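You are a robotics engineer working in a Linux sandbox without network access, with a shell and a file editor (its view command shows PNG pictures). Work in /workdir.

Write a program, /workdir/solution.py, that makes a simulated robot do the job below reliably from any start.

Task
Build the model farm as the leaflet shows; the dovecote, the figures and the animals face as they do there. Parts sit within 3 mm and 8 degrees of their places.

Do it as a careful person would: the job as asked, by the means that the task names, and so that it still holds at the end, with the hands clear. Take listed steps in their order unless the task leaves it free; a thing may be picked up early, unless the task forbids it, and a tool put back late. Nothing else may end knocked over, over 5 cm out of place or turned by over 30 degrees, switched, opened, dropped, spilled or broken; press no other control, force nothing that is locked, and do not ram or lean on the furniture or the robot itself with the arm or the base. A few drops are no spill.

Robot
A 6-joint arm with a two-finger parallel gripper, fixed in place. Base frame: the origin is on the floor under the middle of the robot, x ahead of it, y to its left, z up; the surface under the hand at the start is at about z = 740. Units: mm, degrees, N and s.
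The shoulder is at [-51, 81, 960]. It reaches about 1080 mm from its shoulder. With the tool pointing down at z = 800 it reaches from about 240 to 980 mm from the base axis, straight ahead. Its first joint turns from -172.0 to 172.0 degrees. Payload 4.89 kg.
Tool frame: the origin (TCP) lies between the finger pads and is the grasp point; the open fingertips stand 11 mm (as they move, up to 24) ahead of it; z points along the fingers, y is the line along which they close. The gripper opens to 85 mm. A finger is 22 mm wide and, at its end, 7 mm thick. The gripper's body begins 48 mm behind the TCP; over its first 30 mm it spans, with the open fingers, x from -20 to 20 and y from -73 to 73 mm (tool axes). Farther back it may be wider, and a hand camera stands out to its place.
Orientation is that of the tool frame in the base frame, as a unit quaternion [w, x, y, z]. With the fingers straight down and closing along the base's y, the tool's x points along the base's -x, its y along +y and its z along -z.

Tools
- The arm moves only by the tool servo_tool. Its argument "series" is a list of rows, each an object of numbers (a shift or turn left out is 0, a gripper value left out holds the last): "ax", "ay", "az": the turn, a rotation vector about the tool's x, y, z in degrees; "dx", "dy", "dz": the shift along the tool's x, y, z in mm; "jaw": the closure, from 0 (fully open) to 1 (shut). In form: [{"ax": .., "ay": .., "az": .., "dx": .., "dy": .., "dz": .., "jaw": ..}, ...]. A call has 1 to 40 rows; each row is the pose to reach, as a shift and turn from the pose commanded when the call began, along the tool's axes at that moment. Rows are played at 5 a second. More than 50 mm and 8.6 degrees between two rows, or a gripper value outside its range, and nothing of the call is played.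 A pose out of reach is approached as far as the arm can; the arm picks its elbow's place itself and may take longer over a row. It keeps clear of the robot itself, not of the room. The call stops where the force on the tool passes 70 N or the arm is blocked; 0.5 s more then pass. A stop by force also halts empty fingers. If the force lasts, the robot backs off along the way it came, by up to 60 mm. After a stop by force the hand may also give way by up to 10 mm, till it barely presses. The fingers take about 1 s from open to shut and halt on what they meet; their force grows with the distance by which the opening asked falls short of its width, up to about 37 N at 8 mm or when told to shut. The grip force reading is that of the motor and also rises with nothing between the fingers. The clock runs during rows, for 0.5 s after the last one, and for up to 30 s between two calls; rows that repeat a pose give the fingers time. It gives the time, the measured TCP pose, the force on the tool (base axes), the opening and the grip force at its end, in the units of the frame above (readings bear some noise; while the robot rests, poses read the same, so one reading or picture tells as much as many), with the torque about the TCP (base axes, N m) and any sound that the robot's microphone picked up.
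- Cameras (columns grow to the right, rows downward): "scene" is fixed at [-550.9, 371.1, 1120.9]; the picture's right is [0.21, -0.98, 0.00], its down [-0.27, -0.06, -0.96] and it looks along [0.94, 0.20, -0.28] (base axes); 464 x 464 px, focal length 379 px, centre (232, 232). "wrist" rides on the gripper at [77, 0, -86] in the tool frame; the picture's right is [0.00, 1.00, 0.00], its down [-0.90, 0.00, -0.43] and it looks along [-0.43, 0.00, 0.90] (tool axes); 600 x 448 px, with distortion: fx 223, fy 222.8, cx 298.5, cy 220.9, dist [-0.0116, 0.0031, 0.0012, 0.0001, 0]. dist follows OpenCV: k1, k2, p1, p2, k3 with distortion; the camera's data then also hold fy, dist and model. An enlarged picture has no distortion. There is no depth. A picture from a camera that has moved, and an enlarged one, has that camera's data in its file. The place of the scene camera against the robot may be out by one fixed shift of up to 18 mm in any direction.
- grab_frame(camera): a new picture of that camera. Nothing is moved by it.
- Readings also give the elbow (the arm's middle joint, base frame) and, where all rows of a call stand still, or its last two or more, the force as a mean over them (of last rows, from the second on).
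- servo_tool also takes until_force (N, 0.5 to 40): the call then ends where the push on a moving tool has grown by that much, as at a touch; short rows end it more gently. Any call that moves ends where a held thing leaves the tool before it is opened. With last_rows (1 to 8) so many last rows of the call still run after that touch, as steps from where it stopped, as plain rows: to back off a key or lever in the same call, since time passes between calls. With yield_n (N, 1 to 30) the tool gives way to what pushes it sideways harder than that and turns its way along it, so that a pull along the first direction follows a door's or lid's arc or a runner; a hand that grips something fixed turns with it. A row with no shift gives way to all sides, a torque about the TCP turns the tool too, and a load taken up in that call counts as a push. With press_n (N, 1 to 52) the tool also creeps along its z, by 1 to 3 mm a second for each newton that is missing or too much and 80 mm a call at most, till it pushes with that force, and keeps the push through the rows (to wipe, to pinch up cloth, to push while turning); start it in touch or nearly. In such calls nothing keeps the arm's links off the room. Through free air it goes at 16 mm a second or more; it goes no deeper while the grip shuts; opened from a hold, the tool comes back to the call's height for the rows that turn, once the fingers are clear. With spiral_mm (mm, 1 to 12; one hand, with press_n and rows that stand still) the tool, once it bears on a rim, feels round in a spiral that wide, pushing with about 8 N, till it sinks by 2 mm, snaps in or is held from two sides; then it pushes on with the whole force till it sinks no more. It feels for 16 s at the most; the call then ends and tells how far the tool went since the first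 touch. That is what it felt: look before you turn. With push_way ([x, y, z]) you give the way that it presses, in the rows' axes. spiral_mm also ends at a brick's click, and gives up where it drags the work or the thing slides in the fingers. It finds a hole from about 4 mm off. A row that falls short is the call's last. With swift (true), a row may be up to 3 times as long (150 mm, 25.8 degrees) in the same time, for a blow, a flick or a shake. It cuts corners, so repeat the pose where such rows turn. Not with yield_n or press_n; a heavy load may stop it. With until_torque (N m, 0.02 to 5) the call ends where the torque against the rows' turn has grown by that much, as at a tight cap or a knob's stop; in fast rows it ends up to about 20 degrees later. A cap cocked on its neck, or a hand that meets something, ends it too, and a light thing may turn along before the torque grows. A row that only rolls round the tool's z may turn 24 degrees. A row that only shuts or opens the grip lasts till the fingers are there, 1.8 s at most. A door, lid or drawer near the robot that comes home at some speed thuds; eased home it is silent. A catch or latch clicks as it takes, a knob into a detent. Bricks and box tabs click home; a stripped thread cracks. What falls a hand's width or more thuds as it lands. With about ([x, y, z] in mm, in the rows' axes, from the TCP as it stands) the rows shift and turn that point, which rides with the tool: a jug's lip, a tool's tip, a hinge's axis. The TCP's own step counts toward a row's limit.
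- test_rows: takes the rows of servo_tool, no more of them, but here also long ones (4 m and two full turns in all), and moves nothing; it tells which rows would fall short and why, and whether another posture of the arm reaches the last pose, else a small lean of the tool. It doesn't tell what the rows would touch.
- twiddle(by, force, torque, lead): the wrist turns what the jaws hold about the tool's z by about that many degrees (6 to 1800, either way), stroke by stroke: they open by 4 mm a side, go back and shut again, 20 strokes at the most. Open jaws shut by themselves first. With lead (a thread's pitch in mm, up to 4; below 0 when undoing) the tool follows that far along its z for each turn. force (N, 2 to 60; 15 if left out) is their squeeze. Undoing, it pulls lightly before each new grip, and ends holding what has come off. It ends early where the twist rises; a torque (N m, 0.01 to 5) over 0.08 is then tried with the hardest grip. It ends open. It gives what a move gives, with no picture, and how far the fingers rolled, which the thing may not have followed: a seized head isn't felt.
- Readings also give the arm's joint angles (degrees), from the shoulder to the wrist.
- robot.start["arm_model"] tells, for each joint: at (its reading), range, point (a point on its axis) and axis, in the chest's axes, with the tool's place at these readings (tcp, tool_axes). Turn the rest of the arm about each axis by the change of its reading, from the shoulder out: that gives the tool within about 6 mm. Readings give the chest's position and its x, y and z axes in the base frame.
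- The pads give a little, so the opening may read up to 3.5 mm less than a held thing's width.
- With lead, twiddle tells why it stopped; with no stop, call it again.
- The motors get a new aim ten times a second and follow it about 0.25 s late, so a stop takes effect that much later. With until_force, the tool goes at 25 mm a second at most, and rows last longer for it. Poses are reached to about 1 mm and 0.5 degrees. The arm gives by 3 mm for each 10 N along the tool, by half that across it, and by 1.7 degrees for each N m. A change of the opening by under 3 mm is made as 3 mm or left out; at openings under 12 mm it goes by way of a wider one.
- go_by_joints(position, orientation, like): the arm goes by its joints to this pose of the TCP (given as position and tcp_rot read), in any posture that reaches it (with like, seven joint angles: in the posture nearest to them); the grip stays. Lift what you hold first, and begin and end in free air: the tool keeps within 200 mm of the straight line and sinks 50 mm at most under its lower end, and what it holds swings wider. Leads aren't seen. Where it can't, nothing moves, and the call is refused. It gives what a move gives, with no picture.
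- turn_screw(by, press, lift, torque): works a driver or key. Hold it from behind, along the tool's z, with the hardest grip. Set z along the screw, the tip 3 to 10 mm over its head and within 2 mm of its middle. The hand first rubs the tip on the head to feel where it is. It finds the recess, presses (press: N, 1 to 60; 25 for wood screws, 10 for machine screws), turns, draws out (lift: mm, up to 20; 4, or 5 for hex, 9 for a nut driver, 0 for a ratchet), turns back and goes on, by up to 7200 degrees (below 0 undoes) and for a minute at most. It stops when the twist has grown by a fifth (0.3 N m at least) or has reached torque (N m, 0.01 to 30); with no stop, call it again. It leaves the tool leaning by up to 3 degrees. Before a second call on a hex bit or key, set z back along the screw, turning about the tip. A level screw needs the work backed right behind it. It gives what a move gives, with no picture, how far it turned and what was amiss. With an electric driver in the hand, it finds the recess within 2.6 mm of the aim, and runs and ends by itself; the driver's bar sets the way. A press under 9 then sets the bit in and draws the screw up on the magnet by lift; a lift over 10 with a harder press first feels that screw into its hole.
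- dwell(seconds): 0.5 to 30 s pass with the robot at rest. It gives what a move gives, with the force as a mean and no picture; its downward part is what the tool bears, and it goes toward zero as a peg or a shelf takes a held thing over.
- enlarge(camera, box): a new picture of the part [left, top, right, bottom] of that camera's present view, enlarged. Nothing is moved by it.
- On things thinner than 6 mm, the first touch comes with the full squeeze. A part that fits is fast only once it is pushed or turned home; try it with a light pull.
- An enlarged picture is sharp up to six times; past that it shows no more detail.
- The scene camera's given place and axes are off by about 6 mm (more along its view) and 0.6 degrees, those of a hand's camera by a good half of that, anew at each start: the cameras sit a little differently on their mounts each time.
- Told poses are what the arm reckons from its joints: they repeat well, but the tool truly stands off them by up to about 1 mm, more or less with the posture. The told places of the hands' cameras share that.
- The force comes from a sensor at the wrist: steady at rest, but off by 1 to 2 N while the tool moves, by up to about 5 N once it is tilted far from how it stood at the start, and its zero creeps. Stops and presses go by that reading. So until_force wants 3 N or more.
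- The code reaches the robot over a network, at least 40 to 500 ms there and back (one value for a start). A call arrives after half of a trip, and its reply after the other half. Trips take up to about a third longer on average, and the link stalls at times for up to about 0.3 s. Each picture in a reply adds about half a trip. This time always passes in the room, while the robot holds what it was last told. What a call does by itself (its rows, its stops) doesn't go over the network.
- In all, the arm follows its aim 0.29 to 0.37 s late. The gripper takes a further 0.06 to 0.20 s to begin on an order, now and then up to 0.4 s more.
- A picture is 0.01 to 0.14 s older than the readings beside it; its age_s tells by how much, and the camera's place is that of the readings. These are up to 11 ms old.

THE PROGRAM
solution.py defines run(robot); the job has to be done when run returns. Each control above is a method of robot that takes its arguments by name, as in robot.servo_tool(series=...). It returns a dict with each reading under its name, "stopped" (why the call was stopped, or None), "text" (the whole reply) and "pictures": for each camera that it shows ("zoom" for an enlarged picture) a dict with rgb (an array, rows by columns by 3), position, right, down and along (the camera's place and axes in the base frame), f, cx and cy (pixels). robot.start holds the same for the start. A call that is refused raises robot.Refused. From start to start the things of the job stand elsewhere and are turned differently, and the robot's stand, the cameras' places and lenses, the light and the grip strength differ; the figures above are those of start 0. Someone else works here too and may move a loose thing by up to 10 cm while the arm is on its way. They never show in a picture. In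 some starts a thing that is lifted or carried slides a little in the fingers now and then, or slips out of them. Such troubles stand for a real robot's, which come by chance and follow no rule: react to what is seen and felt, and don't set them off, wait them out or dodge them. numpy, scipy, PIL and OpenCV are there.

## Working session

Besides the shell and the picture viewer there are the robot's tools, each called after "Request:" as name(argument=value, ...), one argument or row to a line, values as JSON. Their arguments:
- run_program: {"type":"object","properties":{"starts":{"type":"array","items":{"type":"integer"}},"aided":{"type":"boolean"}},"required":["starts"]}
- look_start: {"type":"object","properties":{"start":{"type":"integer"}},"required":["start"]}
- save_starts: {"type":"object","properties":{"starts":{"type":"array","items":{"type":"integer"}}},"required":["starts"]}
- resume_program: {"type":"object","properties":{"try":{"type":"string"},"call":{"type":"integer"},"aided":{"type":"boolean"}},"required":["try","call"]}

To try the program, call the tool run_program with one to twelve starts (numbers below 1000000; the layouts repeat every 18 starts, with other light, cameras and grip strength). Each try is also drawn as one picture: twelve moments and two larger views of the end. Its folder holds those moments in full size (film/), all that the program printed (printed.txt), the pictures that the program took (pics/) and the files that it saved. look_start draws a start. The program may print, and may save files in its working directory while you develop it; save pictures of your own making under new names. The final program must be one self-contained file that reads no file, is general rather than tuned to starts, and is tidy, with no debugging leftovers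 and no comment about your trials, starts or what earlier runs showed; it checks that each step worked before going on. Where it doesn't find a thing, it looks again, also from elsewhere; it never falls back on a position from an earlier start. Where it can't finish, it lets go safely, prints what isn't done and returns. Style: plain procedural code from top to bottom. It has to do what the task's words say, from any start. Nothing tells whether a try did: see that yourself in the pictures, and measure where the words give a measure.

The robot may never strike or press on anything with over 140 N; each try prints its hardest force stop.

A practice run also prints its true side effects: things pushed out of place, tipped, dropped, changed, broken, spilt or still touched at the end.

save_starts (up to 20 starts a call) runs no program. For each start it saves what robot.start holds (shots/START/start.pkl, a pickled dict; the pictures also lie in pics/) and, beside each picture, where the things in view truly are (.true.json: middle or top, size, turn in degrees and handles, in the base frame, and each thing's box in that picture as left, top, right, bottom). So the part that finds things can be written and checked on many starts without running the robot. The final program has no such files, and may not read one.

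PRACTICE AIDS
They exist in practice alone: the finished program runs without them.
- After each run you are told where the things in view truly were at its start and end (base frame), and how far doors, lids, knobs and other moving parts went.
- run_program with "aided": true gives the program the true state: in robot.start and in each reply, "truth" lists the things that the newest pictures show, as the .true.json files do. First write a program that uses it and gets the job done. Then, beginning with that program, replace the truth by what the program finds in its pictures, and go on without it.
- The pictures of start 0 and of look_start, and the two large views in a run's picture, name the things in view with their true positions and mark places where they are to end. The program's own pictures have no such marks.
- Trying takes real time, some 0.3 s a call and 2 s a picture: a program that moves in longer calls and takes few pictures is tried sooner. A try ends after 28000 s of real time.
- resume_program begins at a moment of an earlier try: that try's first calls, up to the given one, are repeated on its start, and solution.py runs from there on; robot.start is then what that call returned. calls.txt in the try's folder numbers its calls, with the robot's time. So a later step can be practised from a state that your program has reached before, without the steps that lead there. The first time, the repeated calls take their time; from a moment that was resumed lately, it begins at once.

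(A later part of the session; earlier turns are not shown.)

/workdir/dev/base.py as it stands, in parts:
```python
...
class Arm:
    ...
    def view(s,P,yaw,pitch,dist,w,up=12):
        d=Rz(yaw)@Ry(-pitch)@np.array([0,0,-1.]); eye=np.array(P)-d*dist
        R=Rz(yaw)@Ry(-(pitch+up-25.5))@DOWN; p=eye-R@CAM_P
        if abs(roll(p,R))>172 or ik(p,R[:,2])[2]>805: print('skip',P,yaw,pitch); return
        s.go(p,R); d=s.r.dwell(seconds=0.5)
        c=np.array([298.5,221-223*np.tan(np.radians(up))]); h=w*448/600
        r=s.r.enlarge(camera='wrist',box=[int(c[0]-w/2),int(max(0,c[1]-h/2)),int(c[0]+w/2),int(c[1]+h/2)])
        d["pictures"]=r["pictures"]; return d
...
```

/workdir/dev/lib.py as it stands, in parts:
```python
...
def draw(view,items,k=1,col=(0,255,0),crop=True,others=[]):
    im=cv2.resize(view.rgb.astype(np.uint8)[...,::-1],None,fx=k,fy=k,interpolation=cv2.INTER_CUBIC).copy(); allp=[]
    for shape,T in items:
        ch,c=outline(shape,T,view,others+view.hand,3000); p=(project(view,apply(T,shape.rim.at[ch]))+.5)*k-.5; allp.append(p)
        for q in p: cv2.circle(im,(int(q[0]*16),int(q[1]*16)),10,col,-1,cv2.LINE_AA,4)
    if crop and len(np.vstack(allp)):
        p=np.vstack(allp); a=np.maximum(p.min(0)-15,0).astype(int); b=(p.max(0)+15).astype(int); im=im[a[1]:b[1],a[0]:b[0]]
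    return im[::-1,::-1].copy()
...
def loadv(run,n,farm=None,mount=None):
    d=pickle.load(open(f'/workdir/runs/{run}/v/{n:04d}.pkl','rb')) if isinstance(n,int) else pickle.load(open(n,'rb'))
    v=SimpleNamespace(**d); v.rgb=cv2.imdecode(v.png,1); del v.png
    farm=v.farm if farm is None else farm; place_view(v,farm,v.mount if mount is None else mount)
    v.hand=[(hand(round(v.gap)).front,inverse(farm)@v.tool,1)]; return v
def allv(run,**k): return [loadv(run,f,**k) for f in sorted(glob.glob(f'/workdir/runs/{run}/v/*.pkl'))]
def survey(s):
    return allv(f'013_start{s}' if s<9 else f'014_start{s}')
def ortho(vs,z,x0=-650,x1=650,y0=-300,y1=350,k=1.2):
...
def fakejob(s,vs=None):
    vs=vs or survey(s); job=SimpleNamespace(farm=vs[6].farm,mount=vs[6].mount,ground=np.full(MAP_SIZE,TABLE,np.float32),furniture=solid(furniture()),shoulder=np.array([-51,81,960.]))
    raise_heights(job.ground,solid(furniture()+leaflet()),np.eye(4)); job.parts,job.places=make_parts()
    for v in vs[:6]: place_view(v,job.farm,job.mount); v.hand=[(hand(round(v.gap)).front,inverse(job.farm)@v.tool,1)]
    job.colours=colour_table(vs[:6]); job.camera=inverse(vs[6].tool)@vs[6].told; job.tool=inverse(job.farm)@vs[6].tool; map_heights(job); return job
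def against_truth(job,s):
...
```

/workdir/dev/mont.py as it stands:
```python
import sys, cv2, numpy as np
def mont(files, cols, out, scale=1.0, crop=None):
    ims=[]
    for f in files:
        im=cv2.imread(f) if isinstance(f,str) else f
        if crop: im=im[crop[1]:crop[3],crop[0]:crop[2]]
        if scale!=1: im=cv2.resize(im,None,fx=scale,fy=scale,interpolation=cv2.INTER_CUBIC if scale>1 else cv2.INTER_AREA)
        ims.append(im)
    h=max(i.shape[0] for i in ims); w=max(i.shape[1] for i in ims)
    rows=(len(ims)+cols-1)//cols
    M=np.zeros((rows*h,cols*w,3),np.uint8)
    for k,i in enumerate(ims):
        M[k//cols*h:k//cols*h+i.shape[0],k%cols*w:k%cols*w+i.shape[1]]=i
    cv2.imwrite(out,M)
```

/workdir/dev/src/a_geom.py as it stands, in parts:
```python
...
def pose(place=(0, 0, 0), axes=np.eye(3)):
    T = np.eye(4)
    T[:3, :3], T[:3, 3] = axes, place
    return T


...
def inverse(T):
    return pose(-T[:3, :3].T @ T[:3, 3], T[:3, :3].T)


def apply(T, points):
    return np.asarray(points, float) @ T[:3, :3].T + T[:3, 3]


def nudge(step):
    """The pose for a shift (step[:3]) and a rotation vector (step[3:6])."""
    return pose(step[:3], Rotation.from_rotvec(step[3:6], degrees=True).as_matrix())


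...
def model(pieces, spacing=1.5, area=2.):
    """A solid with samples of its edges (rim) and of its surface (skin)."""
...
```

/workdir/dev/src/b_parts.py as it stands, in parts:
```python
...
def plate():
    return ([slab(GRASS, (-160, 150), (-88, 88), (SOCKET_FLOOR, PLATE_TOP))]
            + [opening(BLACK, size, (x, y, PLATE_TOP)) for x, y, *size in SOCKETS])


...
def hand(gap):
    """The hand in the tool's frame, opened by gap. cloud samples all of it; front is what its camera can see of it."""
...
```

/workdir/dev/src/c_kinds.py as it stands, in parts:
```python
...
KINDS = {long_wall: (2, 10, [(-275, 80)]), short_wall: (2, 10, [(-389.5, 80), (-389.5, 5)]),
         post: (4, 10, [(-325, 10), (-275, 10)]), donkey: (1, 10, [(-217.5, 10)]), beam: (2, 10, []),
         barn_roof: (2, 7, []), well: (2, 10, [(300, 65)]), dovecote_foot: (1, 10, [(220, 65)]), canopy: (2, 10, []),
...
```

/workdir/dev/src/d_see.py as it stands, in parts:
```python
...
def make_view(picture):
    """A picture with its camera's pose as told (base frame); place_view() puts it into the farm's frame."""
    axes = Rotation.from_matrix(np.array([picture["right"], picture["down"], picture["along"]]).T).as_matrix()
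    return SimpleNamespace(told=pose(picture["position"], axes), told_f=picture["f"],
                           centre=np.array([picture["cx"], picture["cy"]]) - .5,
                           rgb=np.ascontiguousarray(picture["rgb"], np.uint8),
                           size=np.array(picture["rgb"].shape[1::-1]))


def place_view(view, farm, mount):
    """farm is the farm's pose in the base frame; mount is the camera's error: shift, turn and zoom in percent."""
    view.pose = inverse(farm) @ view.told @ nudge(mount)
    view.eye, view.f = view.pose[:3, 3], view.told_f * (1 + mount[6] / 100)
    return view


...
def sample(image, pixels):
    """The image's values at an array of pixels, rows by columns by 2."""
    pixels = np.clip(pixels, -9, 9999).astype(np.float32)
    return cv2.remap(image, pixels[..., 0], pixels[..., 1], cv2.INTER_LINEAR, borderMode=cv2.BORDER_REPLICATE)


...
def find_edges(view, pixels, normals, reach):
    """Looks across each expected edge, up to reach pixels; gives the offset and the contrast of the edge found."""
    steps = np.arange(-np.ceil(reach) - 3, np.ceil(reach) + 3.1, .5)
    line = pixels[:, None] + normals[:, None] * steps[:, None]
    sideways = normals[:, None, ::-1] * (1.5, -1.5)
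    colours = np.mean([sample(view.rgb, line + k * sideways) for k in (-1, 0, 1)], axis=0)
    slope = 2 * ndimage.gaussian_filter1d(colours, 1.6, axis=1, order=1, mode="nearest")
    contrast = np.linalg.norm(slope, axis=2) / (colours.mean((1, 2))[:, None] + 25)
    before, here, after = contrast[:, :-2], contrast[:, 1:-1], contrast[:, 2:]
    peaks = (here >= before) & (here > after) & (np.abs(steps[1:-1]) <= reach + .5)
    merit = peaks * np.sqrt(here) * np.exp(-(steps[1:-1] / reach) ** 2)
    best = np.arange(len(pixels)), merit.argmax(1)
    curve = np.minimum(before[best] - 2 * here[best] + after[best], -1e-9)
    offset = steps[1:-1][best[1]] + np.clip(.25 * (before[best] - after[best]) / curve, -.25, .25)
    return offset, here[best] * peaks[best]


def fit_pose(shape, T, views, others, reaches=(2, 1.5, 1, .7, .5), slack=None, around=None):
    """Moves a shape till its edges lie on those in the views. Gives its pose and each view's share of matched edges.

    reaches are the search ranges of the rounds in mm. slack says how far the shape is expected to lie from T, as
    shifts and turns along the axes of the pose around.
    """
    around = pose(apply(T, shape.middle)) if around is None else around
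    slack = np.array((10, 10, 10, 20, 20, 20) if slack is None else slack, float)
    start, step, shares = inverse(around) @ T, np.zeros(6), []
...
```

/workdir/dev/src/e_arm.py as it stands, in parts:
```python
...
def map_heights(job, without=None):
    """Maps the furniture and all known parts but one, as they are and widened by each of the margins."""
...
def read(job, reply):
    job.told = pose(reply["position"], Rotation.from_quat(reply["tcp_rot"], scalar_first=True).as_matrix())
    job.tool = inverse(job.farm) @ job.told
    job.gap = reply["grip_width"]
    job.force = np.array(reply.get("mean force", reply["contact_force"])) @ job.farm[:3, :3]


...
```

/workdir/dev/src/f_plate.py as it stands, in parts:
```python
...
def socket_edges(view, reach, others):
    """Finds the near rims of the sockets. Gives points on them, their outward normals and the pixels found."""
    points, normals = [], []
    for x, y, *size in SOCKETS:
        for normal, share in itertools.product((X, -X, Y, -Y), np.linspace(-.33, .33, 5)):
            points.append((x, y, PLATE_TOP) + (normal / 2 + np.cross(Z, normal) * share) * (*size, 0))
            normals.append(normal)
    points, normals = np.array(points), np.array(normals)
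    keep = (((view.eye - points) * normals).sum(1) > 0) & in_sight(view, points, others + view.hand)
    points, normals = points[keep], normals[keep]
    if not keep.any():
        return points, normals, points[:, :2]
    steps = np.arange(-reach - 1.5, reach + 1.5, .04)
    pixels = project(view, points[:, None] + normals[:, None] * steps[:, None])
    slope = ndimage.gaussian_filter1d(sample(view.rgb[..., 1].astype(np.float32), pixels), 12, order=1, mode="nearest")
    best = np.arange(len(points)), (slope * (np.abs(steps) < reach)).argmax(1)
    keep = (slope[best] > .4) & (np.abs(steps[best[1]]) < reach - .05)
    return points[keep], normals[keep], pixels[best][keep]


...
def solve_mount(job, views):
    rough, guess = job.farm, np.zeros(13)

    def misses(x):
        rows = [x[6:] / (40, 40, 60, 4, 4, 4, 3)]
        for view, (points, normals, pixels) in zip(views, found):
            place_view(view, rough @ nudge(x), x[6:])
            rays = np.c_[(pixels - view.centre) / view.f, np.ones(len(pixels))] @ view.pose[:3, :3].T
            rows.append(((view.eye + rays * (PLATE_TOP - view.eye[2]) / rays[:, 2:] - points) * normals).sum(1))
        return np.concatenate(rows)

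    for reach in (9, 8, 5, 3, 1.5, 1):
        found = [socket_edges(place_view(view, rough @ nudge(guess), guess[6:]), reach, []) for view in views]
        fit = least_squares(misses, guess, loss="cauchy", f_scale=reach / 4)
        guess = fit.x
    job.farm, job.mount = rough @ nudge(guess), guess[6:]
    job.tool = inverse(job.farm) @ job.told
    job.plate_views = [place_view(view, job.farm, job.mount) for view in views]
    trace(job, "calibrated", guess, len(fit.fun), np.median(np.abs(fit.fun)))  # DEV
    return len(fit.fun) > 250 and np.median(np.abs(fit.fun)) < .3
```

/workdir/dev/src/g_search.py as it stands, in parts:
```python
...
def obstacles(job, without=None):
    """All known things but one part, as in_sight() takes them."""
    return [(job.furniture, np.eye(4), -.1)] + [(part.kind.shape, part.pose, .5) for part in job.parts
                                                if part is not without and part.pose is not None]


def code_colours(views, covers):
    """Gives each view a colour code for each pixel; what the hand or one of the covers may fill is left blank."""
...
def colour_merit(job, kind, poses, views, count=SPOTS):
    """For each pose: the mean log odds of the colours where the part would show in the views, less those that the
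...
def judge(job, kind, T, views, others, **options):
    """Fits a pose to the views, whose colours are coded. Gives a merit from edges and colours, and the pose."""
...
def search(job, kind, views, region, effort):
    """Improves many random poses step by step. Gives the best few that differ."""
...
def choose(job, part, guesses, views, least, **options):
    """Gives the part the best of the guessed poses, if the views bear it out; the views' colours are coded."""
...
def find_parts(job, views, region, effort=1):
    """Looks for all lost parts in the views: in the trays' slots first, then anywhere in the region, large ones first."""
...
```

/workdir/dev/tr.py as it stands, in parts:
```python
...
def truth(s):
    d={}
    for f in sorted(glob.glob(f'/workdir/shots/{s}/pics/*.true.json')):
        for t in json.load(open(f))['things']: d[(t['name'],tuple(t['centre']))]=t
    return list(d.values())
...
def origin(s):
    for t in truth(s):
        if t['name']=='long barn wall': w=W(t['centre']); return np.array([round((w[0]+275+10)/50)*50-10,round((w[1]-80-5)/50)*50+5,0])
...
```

```bash
cd /workdir/dev; sed -i 's/(-217.5, 10)/(-220, 10)/' src/c_kinds.py; cat > t2.py <<'E'
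from lib import *
s=7; vs=survey(s); job=fakejob(s,vs); P=pickle.load(open(f'/tmp/poses{s}.pkl','rb'))
print(job.mount)
items=[(p.kind.shape,T) for p,T in zip(job.parts,P) if T is not None]+[(model(plate(),3,50),np.eye(4))]
ims=[draw(vs[i],items,1.3,crop=False) for i in (6,9,10,18,20,22)]
mont(ims,2,'m1.png')
E
python t2.py; grep -h calibrated /workdir/runs/01[34]_start*/trace.txt | cut -c1-200
```

```text
[-0.66 -2.36  5.88  0.02 -0.22 -0.07 -0.13]
[23s real 27 cpu 4] calibrated [ 0.89 -1.54 -0.02 -0.01 -0.03  0.    0.41 -2.65  2.09 -0.05 -0.18 -0.07  0.02] 760 0.1
[27s real 30 cpu 4] calibrated [ 2.23  2.03 -0.55 -0.05  0.04  0.04  1.01  2.21 -2.58  0.06 -0.21  0.1   0.07] 776 0.1
[24s real 30 cpu 4] calibrated [ 3.04 -1.01 -0.5  -0.09  0.02  0.09 -0.78  2.55 -5.46  0.07 -0.31 -0.13  0.03] 784 0.1
[23s real 23 cpu 3] calibrated [ 5.69  2.58 -0.18 -0.01 -0.03 -0.01 -2.56  2.29 10.33 -0.16  0.02 -0.28 -0.18] 729 0.1
[26s real 34 cpu 4] calibrated [ 0.38 -0.83 -0.04 -0.14 -0.04 -0.02  1.13 -0.67 -2.96  0.16 -0.17 -0.28 -0.27] 750 0.09
[26s real 29 cpu 4] calibrated [ 0.78 -4.32  0.5   0.04  0.06  0.04 -3.42 -3.47  0.87  0.13  0.05  0.06 -0.52] 770 0.12
[23s real 30 cpu 4] calibrated [ 1.76 -2.45 -0.74  0.06 -0.08  0.04 -1.52  0.89  0.74  0.58 -0.28  0.13 -0.33] 754 0.11
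[24s real 27 cpu 4] calibrated [ 3.18 -0.65 -0.56 -0.17 -0.07  0.09 -0.66 -2.36  5.88  0.02 -0.22 -0.07 -0.13] 746 0.17
[26s real 33 cpu 4] calibrated [ 5.71 -2.06  0.18 -0.19  0.09  0.01 -2.26 -0.89  3.25 -0.21 -0.3  -0.24 -0.14] 734 0.14
[23s real 24 cpu 4] calibrated [-0.44  0.12  1.01  0.03  0.04 -0.05  0.54 -1.51 -0.97 -0.05 -0.14  0.34  0.01] 764 0.08
[25s real 25 cpu 4] calibrated [ 5.3   5.23  0.8   0.2  -0.15  0.   -2.06  4.57 -0.84 -0.19  0.38 -0.13 -0.49] 723 0.09
[26s real 26 cpu 4] calibrated [ 6.83 -1.32 -0.38 -0.11  0.09  0.07 -1.04 -1.02 -3.2  -0.35 -0.47  0.19  0.02] 741 0.12
[25s real 24 cpu 4] calibrated [-0.84  2.08 -0.74 -0.09  0.02  0.02  1.   -0.97  0.21 -0.06  0.32 -0.35  0.1 ] 747 0.14
[26s real 25 cpu 4] calibrated [ 4.13 -2.58  0.02 -0.03  0.08 -0.   -3.19 -1.92  1.08  0.01 -0.18  0.21 -0.  ] 757 0.09
[27s real 27 cpu 4] calibrated [-0.02  1.01  0.43 -0.05 -0.07  0.01 -0.59  1.74 -4.21  0.26  0.16  0.11 -0.44] 773 0.11
[23s real 24 cpu 4] calibrated [ 1.77 -1.71  0.65 -0.24 -0.09  0.1   0.99 -1.15 -6.02 -0.01 -0.46  0.08 -0.47] 746 0.14
[24s real 23 cpu 4] calibrated [ 1.9   1.07 -1.12 -0.28 -0.01  0.08 -2.55 -1.04 -3.4  -0.17  0.24  0.24  0.08] 765 0.09
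[26s real 24 cpu 4] calibrated [-1.03  2.25 -0.16  0.1  -0.1  -0.04  2.67 -0.67  2.97  0.06 -0.06 -0.06 -0.25] 747 0.1
```

View /workdir/dev/m1.png

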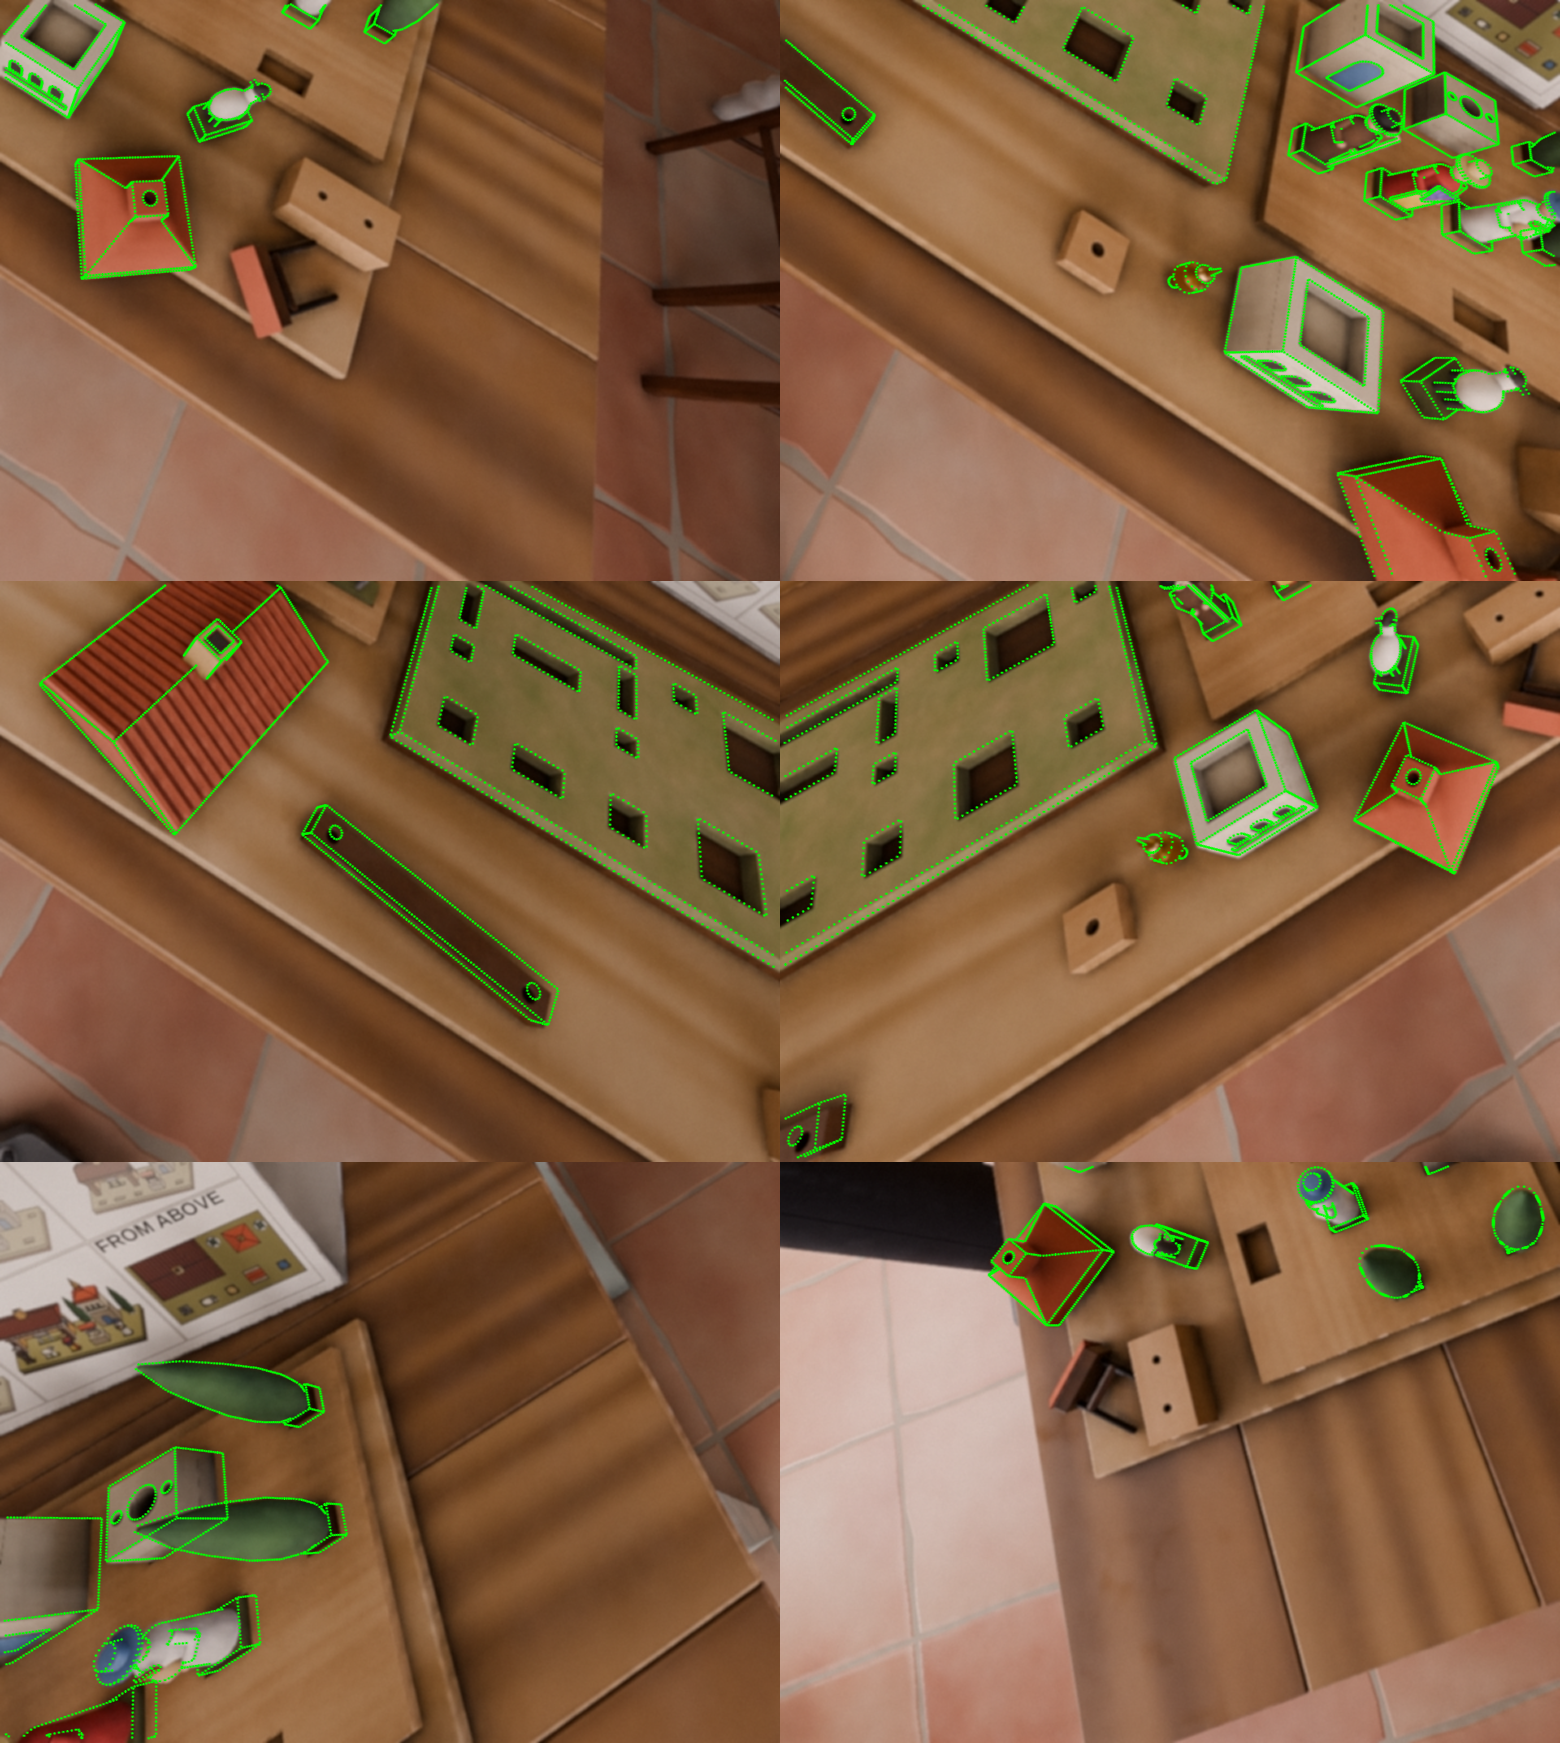

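```bash
cd /workdir/dev; python - <<'E'
s=open('src/f_plate.py').read()
s=s.replace("rows = [x[6:] / (40, 40, 60, 4, 4, 4, 3)]","rows = [x[2:] / (.5, .02, .02, 99, 40, 40, 60, 4, 4, 4, 3)]")
s=s.replace("def misses(x):\n","def misses(x):\n")
open('src/f_plate.py','w').write(s)
E
cat > recal.py <<'E'
from lib import *
import lib
lib.trace=lambda job,w,g,n,m: print(s,g,n,round(m,3))
out={}
for s in range(18):
    vs=allv(f'013_start{s}' if s<9 else f'014_start{s}'); job=SimpleNamespace(farm=vs[1].farm,told=np.eye(4))
    for v in vs: v.hand=[(hand(round(v.gap)).front,inverse(job.farm)@v.tool,1)]
    solve_mount(job,vs[:6]); out[s]=(job.farm,job.mount)
    job.farm=vs[1].farm; s=f'  {s} all'; solve_mount(job,vs[:30])
pickle.dump(out,open('recal.pkl','wb'))
E
python recal.py
```

```text
0 [ 0.89 -1.53 -0.01 -0.   -0.    0.01  0.42 -2.65  2.06 -0.05 -0.18 -0.07  0.02] 764 0.096
  0 all [ 0.84 -1.44  0.43  0.   -0.   -0.02 -0.35 -2.25  1.65 -0.03 -0.06  0.01  0.09] 1716 0.142
1 [ 2.23  2.04 -0.48 -0.    0.    0.04  0.97  2.29 -2.65  0.07 -0.2   0.1   0.08] 780 0.099
  1 all [ 2.21  1.99 -0.16 -0.   -0.    0.03  1.44  2.55 -2.25  0.08 -0.27  0.07 -0.2 ] 1752 0.102
2 [ 3.03 -0.98 -0.45 -0.    0.    0.09 -0.79  2.61 -5.53  0.07 -0.31 -0.14  0.03] 788 0.094
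  2 all [ 3.1  -1.03 -0.36 -0.09  0.    0.04 -0.65  2.32 -5.64  0.01 -0.35 -0.1   0.07] 1709 0.105
3 [ 5.7   2.58 -0.15 -0.   -0.   -0.01 -2.54  2.32 10.28 -0.16  0.01 -0.27 -0.17] 728 0.095
  3 all [ 5.74  2.6  -0.05  0.03 -0.   -0.   -2.95  1.96  9.86 -0.24  0.09 -0.24 -0.06] 1635 0.126
4 [ 0.37 -0.78 -0.04 -0.   -0.   -0.02  1.1  -0.66 -3.04  0.16 -0.17 -0.27 -0.26] 754 0.104
  4 all [ 0.42 -0.82  0.2  -0.   -0.    0.01  1.12 -1.02 -2.91  0.06 -0.17 -0.28 -0.38] 1689 0.139
5 [ 0.8  -4.35  0.54  0.    0.    0.03 -3.37 -3.46  0.84  0.14  0.05  0.06 -0.49] 775 0.122
  5 all [ 0.8  -4.34  0.82  0.    0.    0.   -3.13 -3.6  -0.31  0.07 -0.01  0.06 -0.12] 1702 0.143
6 [ 1.76 -2.48 -0.71  0.   -0.08  0.04 -1.5   0.93  0.77  0.58 -0.28  0.13 -0.34] 757 0.108
  6 all [ 1.7  -2.41  0.52 -0.   -0.02 -0.01 -2.    2.06 -0.98  0.62 -0.22  0.24  0.09] 1707 0.16
7 [ 3.2  -0.62 -0.61 -0.   -0.    0.1  -0.94 -2.35  6.04  0.02 -0.18 -0.04 -0.22] 744 0.178
  7 all [ 3.24 -0.78  0.51  0.    0.    0.04 -0.67 -1.45  6.28  0.05 -0.24  0.   -0.72] 1651 0.231
8 [ 5.71 -2.01  0.11 -0.    0.11 -0.   -2.34 -1.01  3.16 -0.23 -0.29 -0.23 -0.12] 740 0.142
  8 all [ 5.59 -2.06  1.06 -0.05  0.    0.04 -1.97 -0.42  2.47 -0.24 -0.34 -0.3  -0.13] 1702 0.179
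9 [-1.04  2.21 -0.1   0.   -0.11 -0.04  2.69 -0.6   3.01  0.07 -0.06 -0.06 -0.26] 751 0.097
  9 all [-1.05  2.31  0.11  0.06 -0.   -0.01  2.1  -0.39  2.5   0.08  0.04 -0.02 -0.15] 1685 0.133
10 [-0.45  0.11  1.02  0.    0.   -0.05  0.53 -1.48 -0.96 -0.05 -0.13  0.33  0.01] 773 0.096
  10 all [-0.51  0.14  1.03  0.05  0.02 -0.01  0.42 -1.41 -0.52 -0.04 -0.1   0.31 -0.2 ] 1677 0.1
11 [ 5.3   5.22  0.75  0.19 -0.14  0.   -2.07  4.52 -0.81 -0.19  0.38 -0.13 -0.49] 728 0.085
  11 all [ 5.33  5.23  0.44  0.09 -0.06 -0.07 -2.78  4.01 -1.28 -0.22  0.48  0.01 -0.08] 1656 0.127
12 [ 6.83 -1.3  -0.32 -0.    0.1   0.06 -1.03 -0.99 -3.29 -0.36 -0.47  0.19  0.02] 756 0.124
  12 all [ 6.84 -1.35  0.12 -0.    0.    0.05 -1.14 -0.73 -3.1  -0.37 -0.46  0.21 -0.22] 1717 0.148
13 [-0.85  2.11 -0.71 -0.    0.    0.02  1.   -0.93  0.13 -0.06  0.32 -0.36  0.12] 751 0.141
  13 all [-0.92  2.04 -0.07 -0.06 -0.    0.07  0.7  -0.3   0.29 -0.03  0.39 -0.38 -0.2 ] 1707 0.161
14 [ 4.13 -2.57  0.01 -0.    0.07 -0.   -3.22 -1.95  1.06  0.01 -0.17  0.21  0.  ] 766 0.095
  14 all [ 4.01 -2.49  0.6  -0.   -0.    0.04 -2.79 -1.09  0.22  0.09 -0.22  0.11  0.18] 1695 0.128
15 [-0.01  1.04  0.37 -0.   -0.    0.01 -0.63  1.7  -4.22  0.26  0.16  0.13 -0.44] 773 0.115
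  15 all [ 0.02  1.02  0.6   0.   -0.02  0.   -1.03  1.82 -4.64  0.24  0.22  0.17 -0.32] 1706 0.132
16 [ 1.75 -1.64  0.55 -0.   -0.08  0.1   1.01 -1.21 -6.07 -0.01 -0.46  0.07 -0.46] 750 0.157
  16 all [ 1.91 -1.69  0.7  -0.12  0.    0.04  0.44 -1.05 -6.31 -0.03 -0.42  0.19 -0.46] 1669 0.156
17 [ 1.91  1.07 -1.12 -0.28 -0.    0.09 -2.55 -1.05 -3.41 -0.17  0.24  0.24  0.08] 769 0.091
  17 all [ 1.97  1.08 -0.73 -0.19 -0.04  0.05 -2.06 -0.72 -3.59 -0.13  0.14  0.22  0.1 ] 1682 0.134
```

```bash
cd /workdir/dev; python - <<'E'
s=open('src/f_plate.py').read()
s=s.replace("rows = [x[2:] / (.5, .02, .02, 99, 40, 40, 60, 4, 4, 4, 3)]","rows = [x[6:] / (40, 40, 60, 4, 4, 4, 3, 5)]")
s=s.replace("np.zeros(13)","np.zeros(14)").replace("* normals).sum(1))\n        return np.concatenate(rows)","* normals).sum(1) - x[13])\n        return np.concatenate(rows)")
s=s.replace("    job.farm, job.mount = rough @ nudge(guess), guess[6:]","    job.farm, job.mount = rough @ nudge(guess[:6] * (1, 1, 1, 0, 0, 1)), guess[6:13]")
open('src/f_plate.py','w').write(s)
E
python recal.py
```

```text
0 [ 0.91 -1.52  0.03  0.06 -0.02 -0.    0.42 -2.32  1.52 -0.04 -0.18 -0.06  0.13 -0.18] 761 0.075
  0 all [ 0.83 -1.43  0.18  0.01 -0.01 -0.02 -0.36 -2.06  1.38 -0.01 -0.06  0.01  0.19 -0.19] 1714 0.12
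1 [ 2.22  2.05 -0.55 -0.01  0.05  0.05  0.99  2.49 -2.85  0.08 -0.2   0.1   0.1  -0.14] 777 0.078
  1 all [ 2.19  1.98 -0.36 -0.03 -0.01  0.03  1.45  2.56 -2.36  0.08 -0.27  0.07 -0.14 -0.11] 1750 0.094
2 [ 3.04 -1.   -0.55 -0.04  0.02  0.09 -0.76  2.83 -5.64  0.09 -0.32 -0.13  0.04 -0.14] 784 0.076
  2 all [ 3.1  -1.04 -0.63 -0.08 -0.    0.03 -0.61  2.45 -5.67  0.04 -0.35 -0.1   0.1  -0.15] 1706 0.091
3 [ 5.7   2.6  -0.2   0.06 -0.03 -0.02 -2.56  2.52  9.83 -0.16  0.02 -0.27 -0.06 -0.17] 729 0.07
  3 all [ 5.72  2.63 -0.33  0.07 -0.01 -0.01 -2.95  2.01  9.71 -0.24  0.09 -0.24  0.01 -0.18] 1632 0.115
4 [ 0.35 -0.8   0.02 -0.07 -0.02 -0.01  1.22 -0.34 -3.5   0.17 -0.18 -0.29 -0.16 -0.16] 751 0.092
  4 all [ 0.42 -0.82 -0.07 -0.   -0.    0.01  1.19 -0.88 -3.16  0.08 -0.17 -0.28 -0.31 -0.22] 1687 0.114
5 [ 0.8  -4.31  0.56  0.12  0.09  0.03 -3.19 -3.06 -0.11  0.14  0.01  0.07 -0.27 -0.27] 782 0.08
  5 all [ 0.82 -4.33  0.49  0.07  0.01  0.01 -3.05 -3.44 -0.55  0.09 -0.01  0.06 -0.04 -0.23] 1707 0.112
6 [ 1.73 -2.43 -0.58  0.14 -0.07  0.05 -1.34  1.41 -0.26  0.59 -0.3   0.12 -0.09 -0.26] 772 0.103
  6 all [ 1.66 -2.36  0.15  0.   -0.03 -0.01 -1.9   2.14 -1.37  0.62 -0.22  0.23  0.21 -0.27] 1705 0.155
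7 [ 3.18 -0.64 -0.57 -0.04 -0.03  0.08 -0.6  -1.7   4.87  0.05 -0.22 -0.06  0.06 -0.39] 747 0.103
  7 all [ 3.18 -0.69 -0.23  0.09  0.05  0.01 -0.52 -1.46  5.68  0.03 -0.25  0.   -0.51 -0.45] 1588 0.147
8 [ 5.68 -2.02  0.29 -0.05  0.12  0.   -2.11 -0.17  2.16 -0.17 -0.32 -0.25  0.09 -0.35] 741 0.089
  8 all [ 5.57 -2.    0.4  -0.03  0.01  0.04 -1.97 -0.27  2.25 -0.21 -0.33 -0.3   0.02 -0.36] 1700 0.129
9 [-1.06  2.28 -0.19  0.16 -0.09 -0.02  2.59 -0.33  2.66  0.09 -0.04 -0.06 -0.21 -0.17] 748 0.076
  9 all [-1.07  2.31 -0.09  0.09 -0.03 -0.01  2.1  -0.28  2.43  0.09  0.05 -0.03 -0.11 -0.14] 1673 0.113
10 [-0.45  0.13  1.02  0.06  0.04 -0.04  0.57 -1.27 -1.25 -0.04 -0.13  0.33  0.05 -0.13] 765 0.062
  10 all [-0.51  0.14  0.88  0.07  0.03 -0.01  0.5  -1.4  -0.52 -0.04 -0.12  0.31 -0.2  -0.08] 1675 0.1
11 [ 5.29  5.25  0.79  0.22 -0.15  0.01 -2.1   4.74 -1.01 -0.17  0.39 -0.13 -0.47 -0.08] 724 0.088
  11 all [ 5.33  5.23  0.51  0.09 -0.06 -0.06 -2.78  4.02 -1.28 -0.22  0.48  0.01 -0.09  0.03] 1651 0.126
12 [ 6.87 -1.32 -0.29 -0.03  0.11  0.05 -1.04 -0.57 -3.91 -0.34 -0.48  0.2   0.16 -0.25] 753 0.083
  12 all [ 6.87 -1.33 -0.27  0.02  0.02  0.05 -1.08 -0.58 -3.34 -0.36 -0.47  0.2  -0.13 -0.28] 1716 0.104
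13 [-0.88  2.11 -0.66 -0.02  0.02  0.04  1.11 -0.34 -0.68 -0.01  0.3  -0.37  0.32 -0.25] 752 0.103
  13 all [-0.9   2.06 -0.44 -0.05 -0.01  0.06  0.79 -0.05  0.12  0.01  0.38 -0.39 -0.12 -0.25] 1703 0.12
14 [ 4.1  -2.56  0.01  0.05  0.09  0.01 -3.18 -1.55  0.41  0.03 -0.17  0.2   0.13 -0.22] 758 0.072
  14 all [ 4.02 -2.52  0.32 -0.02 -0.01  0.04 -2.77 -1.08  0.09  0.1  -0.22  0.11  0.24 -0.16] 1692 0.101
15 [-0.05  1.07  0.42  0.12 -0.04  0.03 -0.6   2.18 -5.09  0.28  0.16  0.11 -0.26 -0.26] 777 0.077
  15 all [ 0.02  1.03  0.2   0.05 -0.03 -0.01 -0.97  1.84 -5.    0.24  0.21  0.17 -0.19 -0.24] 1709 0.101
16 [ 1.7  -1.66  0.82 -0.09 -0.07  0.12  1.11 -0.45 -6.92  0.02 -0.47  0.06 -0.34 -0.33] 748 0.094
  16 all [ 1.88 -1.71  0.   -0.08  0.01  0.04  0.61 -1.32 -6.19 -0.04 -0.44  0.17 -0.4  -0.26] 1662 0.141
17 [ 1.92  1.09 -1.11 -0.23  0.01  0.08 -2.56 -0.8  -3.88 -0.16  0.24  0.24  0.19 -0.14] 766 0.073
  17 all [ 1.98  1.09 -1.03 -0.18 -0.03  0.05 -2.07 -0.65 -3.81 -0.13  0.14  0.23  0.19 -0.18] 1680 0.112
```

```bash
cd /workdir/dev; cp src/f_plate.py /tmp/f_plate.bak; sed -i 's/sample(view.rgb\[..., 1\].astype(np.float32), pixels), 12/(sample(view.rgb[..., 1].astype(np.float32), pixels)\/120)**GAM*120\/GAM, 12/; s/slope\[best\] > .4/slope[best] > .15/' src/f_plate.py; cat > t2.py <<'E'
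from lib import *
import lib
for lib.GAM in (1,2.2,3):
  R=[]
  lib.trace=lambda job,w,g,n,m: R.append((g[13],m,g[2]))
  for s in range(0,18,1):
    vs=[loadv(r,f) for r in [f'013_start{s}' if s<9 else f'014_start{s}'] for f in sorted(glob.glob(f'/workdir/runs/{r}/v/*.pkl'))[:6]]; job=SimpleNamespace(farm=vs[1].farm,told=np.eye(4))
    for v in vs: v.hand=[(hand(round(v.gap)).front,inverse(job.farm)@v.tool,1)]
    solve_mount(job,vs[:6])
  print(lib.GAM); print(np.array(R).T)
E
python t2.py; cp /tmp/f_plate.bak src/f_plate.py
```

```text
1
[[-0.18 -0.14 -0.14 -0.17 -0.16 -0.27 -0.26 -0.39 -0.35 -0.17 -0.13 -0.08 -0.25 -0.25 -0.22 -0.26 -0.33 -0.14]
 [ 0.08  0.08  0.08  0.07  0.09  0.08  0.1   0.1   0.09  0.08  0.06  0.09  0.08  0.1   0.07  0.08  0.09  0.07]
 [ 0.02 -0.55 -0.55 -0.21  0.02  0.56 -0.58 -0.58  0.29 -0.19  1.02  0.79 -0.3  -0.66  0.01  0.42  0.82 -1.11]]
2.2
[[ 0.03  0.05  0.05  0.02  0.02  0.01  0.01 -0.01 -0.02 -0.02  0.02  0.06  0.01 -0.    0.03 -0.03 -0.07  0.06]
 [ 0.06  0.08  0.07  0.08  0.08  0.07  0.08  0.09  0.08  0.08  0.07  0.08  0.07  0.09  0.05  0.08  0.08  0.07]
 [-0.04 -0.58 -0.53 -0.23  0.02  0.51 -0.65 -0.62  0.23 -0.27  1.01  0.75 -0.4  -0.74  0.03  0.4   0.76 -1.16]]
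3
[[ 0.1   0.1   0.11  0.08  0.08  0.11  0.11  0.14  0.1   0.03  0.05  0.1   0.1   0.08  0.11  0.04  0.03  0.14]
 [ 0.08  0.08  0.07  0.06  0.07  0.07  0.09  0.09  0.08  0.08  0.07  0.08  0.07  0.09  0.07  0.07  0.09  0.08]
 [-0.04 -0.59 -0.51 -0.23  0.02  0.51 -0.65 -0.63  0.24 -0.27  1.    0.73 -0.41 -0.75  0.03  0.41  0.77 -1.17]]
```

```bash
cd /workdir/dev; python - <<'E'
s=open('src/f_plate.py').read()
s=s.replace("(40, 40, 60, 4, 4, 4, 3, 5)]","(40, 40, 60, 4, 4, 4, 3)]").replace("np.zeros(14)","np.zeros(13)").replace(" - x[13])",")").replace("guess[6:13]","guess[6:]")
s=s.replace('''sample(view.rgb[..., 1].astype(np.float32), pixels), 12, order=1, mode="nearest")''','''sample(view.light, pixels)[..., 1], 12, order=1, mode="nearest")''').replace("slope[best] > .4","slope[best] > .0006")
open('src/f_plate.py','w').write(s)
s=open('src/d_see.py').read()
s=s.replace('''    """A picture with its camera's pose as told (base frame); place_view() puts it into the farm's frame."""
''','''    """A picture with its camera's pose as told (base frame); place_view() puts it into the farm's frame.

    light holds the picture without its gamma: blur does not shift the edges in that.
    """
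    rgb = np.ascontiguousarray(picture["rgb"], np.uint8)
''').replace('''rgb=np.ascontiguousarray(picture["rgb"], np.uint8),
                           size=np.array(picture["rgb"].shape[1::-1]))''','''rgb=rgb, light=(rgb / np.float32(255)) ** 2.2, size=np.array(rgb.shape[1::-1]))''')
a=s.index('    colours = np.mean([sample'); b=s.index('def fit_pose')
s=s[:a]+'''    light = np.mean([sample(view.light, line + k * sideways) for k in (-1, 0, 1)], axis=0)
    colours = light ** (1 / 2.2)
    slope, contrast = (np.linalg.norm(ndimage.gaussian_filter1d(profile, 1.6, axis=1, order=1, mode="nearest"), axis=2)
                       for profile in (light, colours))
    contrast = 2 * contrast[:, 1:-1] / (colours.mean((1, 2))[:, None] + .1)
    before, here, after = slope[:, :-2], slope[:, 1:-1], slope[:, 2:]
    peaks = (here >= before) & (here > after) & (np.abs(steps[1:-1]) <= reach + .5)
    merit = peaks * np.sqrt(contrast) * np.exp(-(steps[1:-1] / reach) ** 2)
    best = np.arange(len(pixels)), merit.argmax(1)
    curve = np.minimum(before[best] - 2 * here[best] + after[best], -1e-9)
    offset = steps[1:-1][best[1]] + np.clip(.25 * (before[best] - after[best]) / curve, -.25, .25)
    return offset, contrast[best] * peaks[best]


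'''+s[b:]
open('src/d_see.py','w').write(s)
s=open('lib.py').read()
s=s.replace("del v.png","del v.png; v.light=(v.rgb/np.float32(255))**2.2")
s=s.replace("return allv(f'013_start{s}' if s<9 else f'014_start{s}')","f,m=pickle.load(open('/workdir/dev/recal.pkl','rb'))[s]; vs=allv(f'013_start{s}' if s<9 else f'014_start{s}',farm=f,mount=m)\n    for v in vs: v.farm,v.mount=f,m\n    return vs")
open('lib.py','w').write(s)
E
sed -i '$d' recal.py; sed -i '$d' recal.py; echo "pickle.dump(out,open('recal.pkl','wb'))" >> recal.py; python recal.py | head -30 | cut -c1-120 | awk 'NR%4==0'
cat > mkref.py <<'E'
import os; os.environ['OMP_NUM_THREADS']=os.environ['OPENBLAS_NUM_THREADS']='1'
from lib import *
import lib,tr
cv2.setNumThreads(1)
N={'short barn wall':short_wall,'barn beam':beam,'barn roof':barn_roof,'dovecote loft':dovecote_loft,'dovecote roof':dovecote_roof,'brass finial':finial,'clay donkey':donkey}
for s in map(int,sys.argv[1:]):
    vs=survey(s); job=fakejob(s,vs); V=vs[6:30]; o=tr.origin(s); out=[]
    srch=lib.search; lib.search=lambda *a:[]; find_parts(job,V,None); lib.search=srch
    for t in sorted(tr.truth(s),key=lambda t:-np.prod(t['size'])):
        b=canopy if 'canopy' in t['name'] else N.get(t['name']); p=tr.W(t['centre'])-o
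        if any(q.kind.build is b and q.pose is not None and np.linalg.norm(apply(q.pose,q.kind.shape.middle)-p)<8 for q in job.parts): continue
        for q in job.parts:
            if q.kind.build is b and q.pose is None:
                map_heights(job); code_colours(V,obstacles(job)[1:]); r=q.kind.shape.radius*.6
                choose(job,q,search(job,q.kind,V,((p[0]-r,p[0]+r),(p[1]-r,p[1]+r)),2),V,.3,reaches=(4,3,2,1.2,.8))
                if q.pose is not None:
                    out.append(f"{q.kind.name} {judge(job,q.kind,q.pose,V,obstacles(job,q))[0]:.2f} c"+'/'.join('%.1f'%colour_merit(job,q.kind,q.pose[None],V[k:k+8])[0] for k in (0,8,16)))
                break
    for q in job.parts:
        if q.pose is None:
            map_heights(job); code_colours(V,obstacles(job)[1:]); choose(job,q,search(job,q.kind,V,((150,450),(-250,50)),2),V,.3,reaches=(4,3,2,1.2,.8))
    print(s,against_truth(job,s),'; '.join(out),flush=True)
    pickle.dump([p.pose for p in job.parts],open(f'ref/poses{s}.pkl','wb'))
E
mkdir -p ref; python mkref.py 0 1 2 3 4 5 6 7 8 > /tmp/a & python mkref.py 9 10 11 12 13 14 15 16 17 > /tmp/b; wait; cat /tmp/a /tmp/b
```

```text
3 [ 5.71  2.58 -0.2   0.07 -0.04 -0.02 -2.59  2.21  9.85 -0.23  0.03 -0.27 -0.12] 729 0.064
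7 [ 3.19 -0.65 -0.6   0.01 -0.06  0.07 -0.68 -2.28  4.83 -0.09 -0.21 -0.06 -0.04] 751 0.089
11 [ 5.32  5.21  0.72  0.22 -0.15  0.01 -2.13  4.54 -0.98 -0.21  0.39 -0.12 -0.47] 725 0.09
15 [-0.04  1.03  0.41  0.08 -0.05  0.02 -0.63  1.7  -5.17  0.18  0.17  0.11 -0.26] 772 0.075
0 ['beam d11.1 dt4 dy0'] barn roof 1.06 c1.7/1.5/1.3; dovecote roof 1.33 c1.8/1.8/1.6; dovecote loft 1.41 c1.8/1.8/1.8; donkey 1.09 c1.0/0.7/1.7; canopy 1.19 c1.0/1.0/1.0; short wall 1.24 c1.7/1.4/1.2; short wall 1.20 c1.6/1.3/1.0; beam 0.53 c0.2/-0.8/0.7; finial 1.21 c1.5/1.4/1.3
1 ['beam d0.6 dt4 dy0', 'canopy d11.6 dt10 dy0'] barn roof 0.83 c0.9/1.4/0.3; dovecote roof 1.25 c1.5/1.7/1.2; dovecote loft 1.34 c1.6/1.8/1.5; canopy 0.32 c-0.7/0.2/-0.0; short wall 1.25 c1.6/1.1/1.0; beam 1.17 c1.2/1.4/0.9; finial 1.09 c1.2/1.4/0.6
2 [] barn roof 0.96 c1.6/1.3/1.1; dovecote roof 1.33 c1.6/1.7/1.5; dovecote loft 1.41 c1.8/1.7/1.8; canopy 0.99 c0.6/0.1/0.9; short wall 0.95 c0.8/0.6/-0.3; beam 1.06 c0.3/-0.5/1.1; finial 1.15 c1.3/1.5/1.3
3 ['beam d6.1 dt77 dy0'] barn roof 0.98 c1.2/1.6/1.4; dovecote roof 1.33 c1.7/1.9/1.6; dovecote loft 1.39 c1.7/1.7/1.6; donkey 1.18 c1.0/1.4/1.6; canopy 1.18 c1.7/0.9/1.3; short wall 1.23 c1.6/1.5/0.7; beam 0.71 c0.6/0.7/0.7; finial 1.13 c1.4/1.4/1.0
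4 [] barn roof 0.93 c1.4/1.5/0.9; dovecote roof 1.36 c1.7/1.8/1.6; dovecote loft 1.42 c1.8/1.8/1.7; canopy 1.09 c1.0/1.0/0.7; short wall 1.26 c1.6/1.2/1.0; short wall 1.26 c1.7/1.4/1.2; beam 1.25 c1.4/1.5/1.8; finial 1.15 c1.4/1.4/1.0
5 ['beam d0.9 dt3 dy0', 'dovecote_loft d8.8 dt48 dy96'] barn roof 0.94 c1.3/1.3/1.1; dovecote roof 1.20 c1.6/1.5/1.1; dovecote loft 0.67 c1.5/1.5/1.0; donkey 0.92 c0.8/0.2/1.1; canopy 0.74 c-0.0/0.2/-0.4; short wall 1.21 c1.0/1.4/1.1; beam 1.05 c0.6/0.3/1.3; finial 1.13 c1.4/1.5/1.0
6 [] barn roof 0.95 c1.1/1.3/1.2; dovecote roof 1.18 c1.6/1.8/1.5; dovecote loft 1.23 c1.7/1.7/1.3; donkey 1.07 c1.1/1.3/1.7; canopy 0.78 c0.6/0.1/0.5; short wall 1.15 c1.2/0.6/1.3; beam 0.90 c0.3/0.7/1.5; finial 1.05 c1.5/1.4/1.4
7 ['beam d4.6 dt4 dy0'] barn roof 0.81 c1.3/1.3/1.2; dovecote roof 1.15 c1.6/1.5/1.3; dovecote loft 1.26 c1.8/1.7/1.7; canopy 0.95 c0.8/0.9/0.6; short wall 1.14 c1.4/1.2/0.9; beam 0.99 c1.3/1.4/1.4; finial 0.92 c1.3/1.2/0.8
8 ['beam d3.2 dt4 dy2'] barn roof 0.86 c1.3/1.3/0.9; dovecote roof 1.29 c1.6/1.8/1.4; dovecote loft 1.38 c1.7/1.8/1.8; canopy 0.99 c0.9/0.8/0.4; short wall 1.24 c1.7/1.5/0.7; short wall 1.24 c1.3/1.0/1.4; beam 0.89 c1.3/1.2/1.3; finial 1.00 c1.3/1.1/0.3
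9 ['beam d4.3 dt0 dy0'] barn roof 0.89 c1.2/1.3/0.8; dovecote roof 1.23 c1.6/1.8/1.5; dovecote loft 1.38 c1.8/1.8/1.8; canopy 0.94 c0.7/0.6/-0.3; short wall 1.15 c1.5/0.8/1.2; short wall 1.19 c1.3/1.0/1.3; beam 1.04 c1.1/1.4/0.9; finial 1.11 c1.2/1.2/1.3
10 [] barn roof 0.86 c0.9/1.3/0.7; dovecote roof 1.39 c1.7/1.8/1.5; dovecote loft 1.38 c1.6/1.7/1.6; canopy 1.04 c0.5/0.9/0.3; short wall 1.24 c1.5/1.3/1.1; beam 1.30 c1.6/1.3/1.6; finial 1.13 c1.5/1.5/0.8
11 ['short_wall d2.4 dt1 dy1', 'dovecote_loft d16.2 dt148 dy162'] barn roof 0.95 c1.4/1.3/0.8; dovecote roof 1.20 c1.6/1.8/1.5; dovecote loft 0.64 c1.0/1.3/1.1; donkey 1.25 c1.6/1.6/1.5; canopy 0.96 c0.4/0.6/0.5; short wall 1.05 c1.0/0.8/0.5; short wall 1.16 c1.4/1.4/1.2; beam 1.17 c1.3/0.9/1.7; finial 1.11 c1.6/1.5/1.3
12 ['beam d0.5 dt3 dy0'] barn roof 1.01 c1.7/1.0/1.3; dovecote roof 1.36 c1.8/1.9/1.6; dovecote loft 1.39 c1.7/1.8/1.6; donkey 1.08 c1.0/0.9/1.1; canopy 1.00 c0.6/0.4/0.5; short wall 1.22 c1.7/1.1/1.0; beam 1.12 c0.3/0.7/1.4; finial 1.13 c1.3/1.3/1.0
13 ['beam d2.3 dt4 dy1'] barn roof 0.87 c1.3/1.3/0.8; dovecote roof 1.23 c1.7/1.8/1.6; dovecote loft 1.36 c1.7/1.7/1.5; donkey 1.09 c1.4/1.4/1.5; canopy 1.04 c0.9/1.0/0.4; short wall 1.06 c1.4/0.6/1.0; short wall 1.22 c1.5/1.2/1.0; beam 0.93 c1.1/1.4/1.2; finial 1.12 c1.2/1.4/0.9
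14 ['donkey d24.2 dt83 dy0'] barn roof 0.91 c1.6/1.3/1.1; dovecote roof 1.25 c1.7/1.7/1.5; dovecote loft 1.32 c1.7/1.7/1.8; donkey 0.42 c0.2/0.8/0.3; canopy 0.97 c0.4/0.6/0.1; short wall 1.10 c1.5/1.4/0.5; beam 1.15 c1.0/1.1/1.6; finial 1.16 c1.6/1.5/1.1
15 [] barn roof 1.05 c1.5/1.5/1.5; dovecote roof 1.24 c1.6/1.7/1.3; dovecote loft 1.37 c1.8/1.8/1.5; canopy 1.18 c0.9/1.2/1.5; short wall 1.07 c0.6/0.8/0.6; beam 1.16 c0.7/0.6/1.5; finial 1.11 c1.2/1.2/0.8
16 ['beam d6.5 dt26 dy0'] barn roof 0.92 c1.6/1.2/1.3; dovecote roof 1.17 c1.3/1.9/1.2; dovecote loft 1.25 c1.7/1.7/1.8; canopy 0.87 c0.3/0.4/0.3; short wall 1.24 c1.6/1.5/1.1; beam 1.00 c1.7/1.4/1.0; finial 1.02 c1.1/1.3/1.0
17 [] barn roof 0.99 c1.1/1.5/1.1; dovecote roof 1.30 c1.7/1.8/1.6; dovecote loft 1.38 c1.8/1.8/1.8; donkey 1.08 c0.9/1.4/1.5; canopy 1.02 c0.4/0.9/0.5; beam 1.29 c1.4/1.6/1.8; finial 1.01 c1.1/1.0/0.7
```

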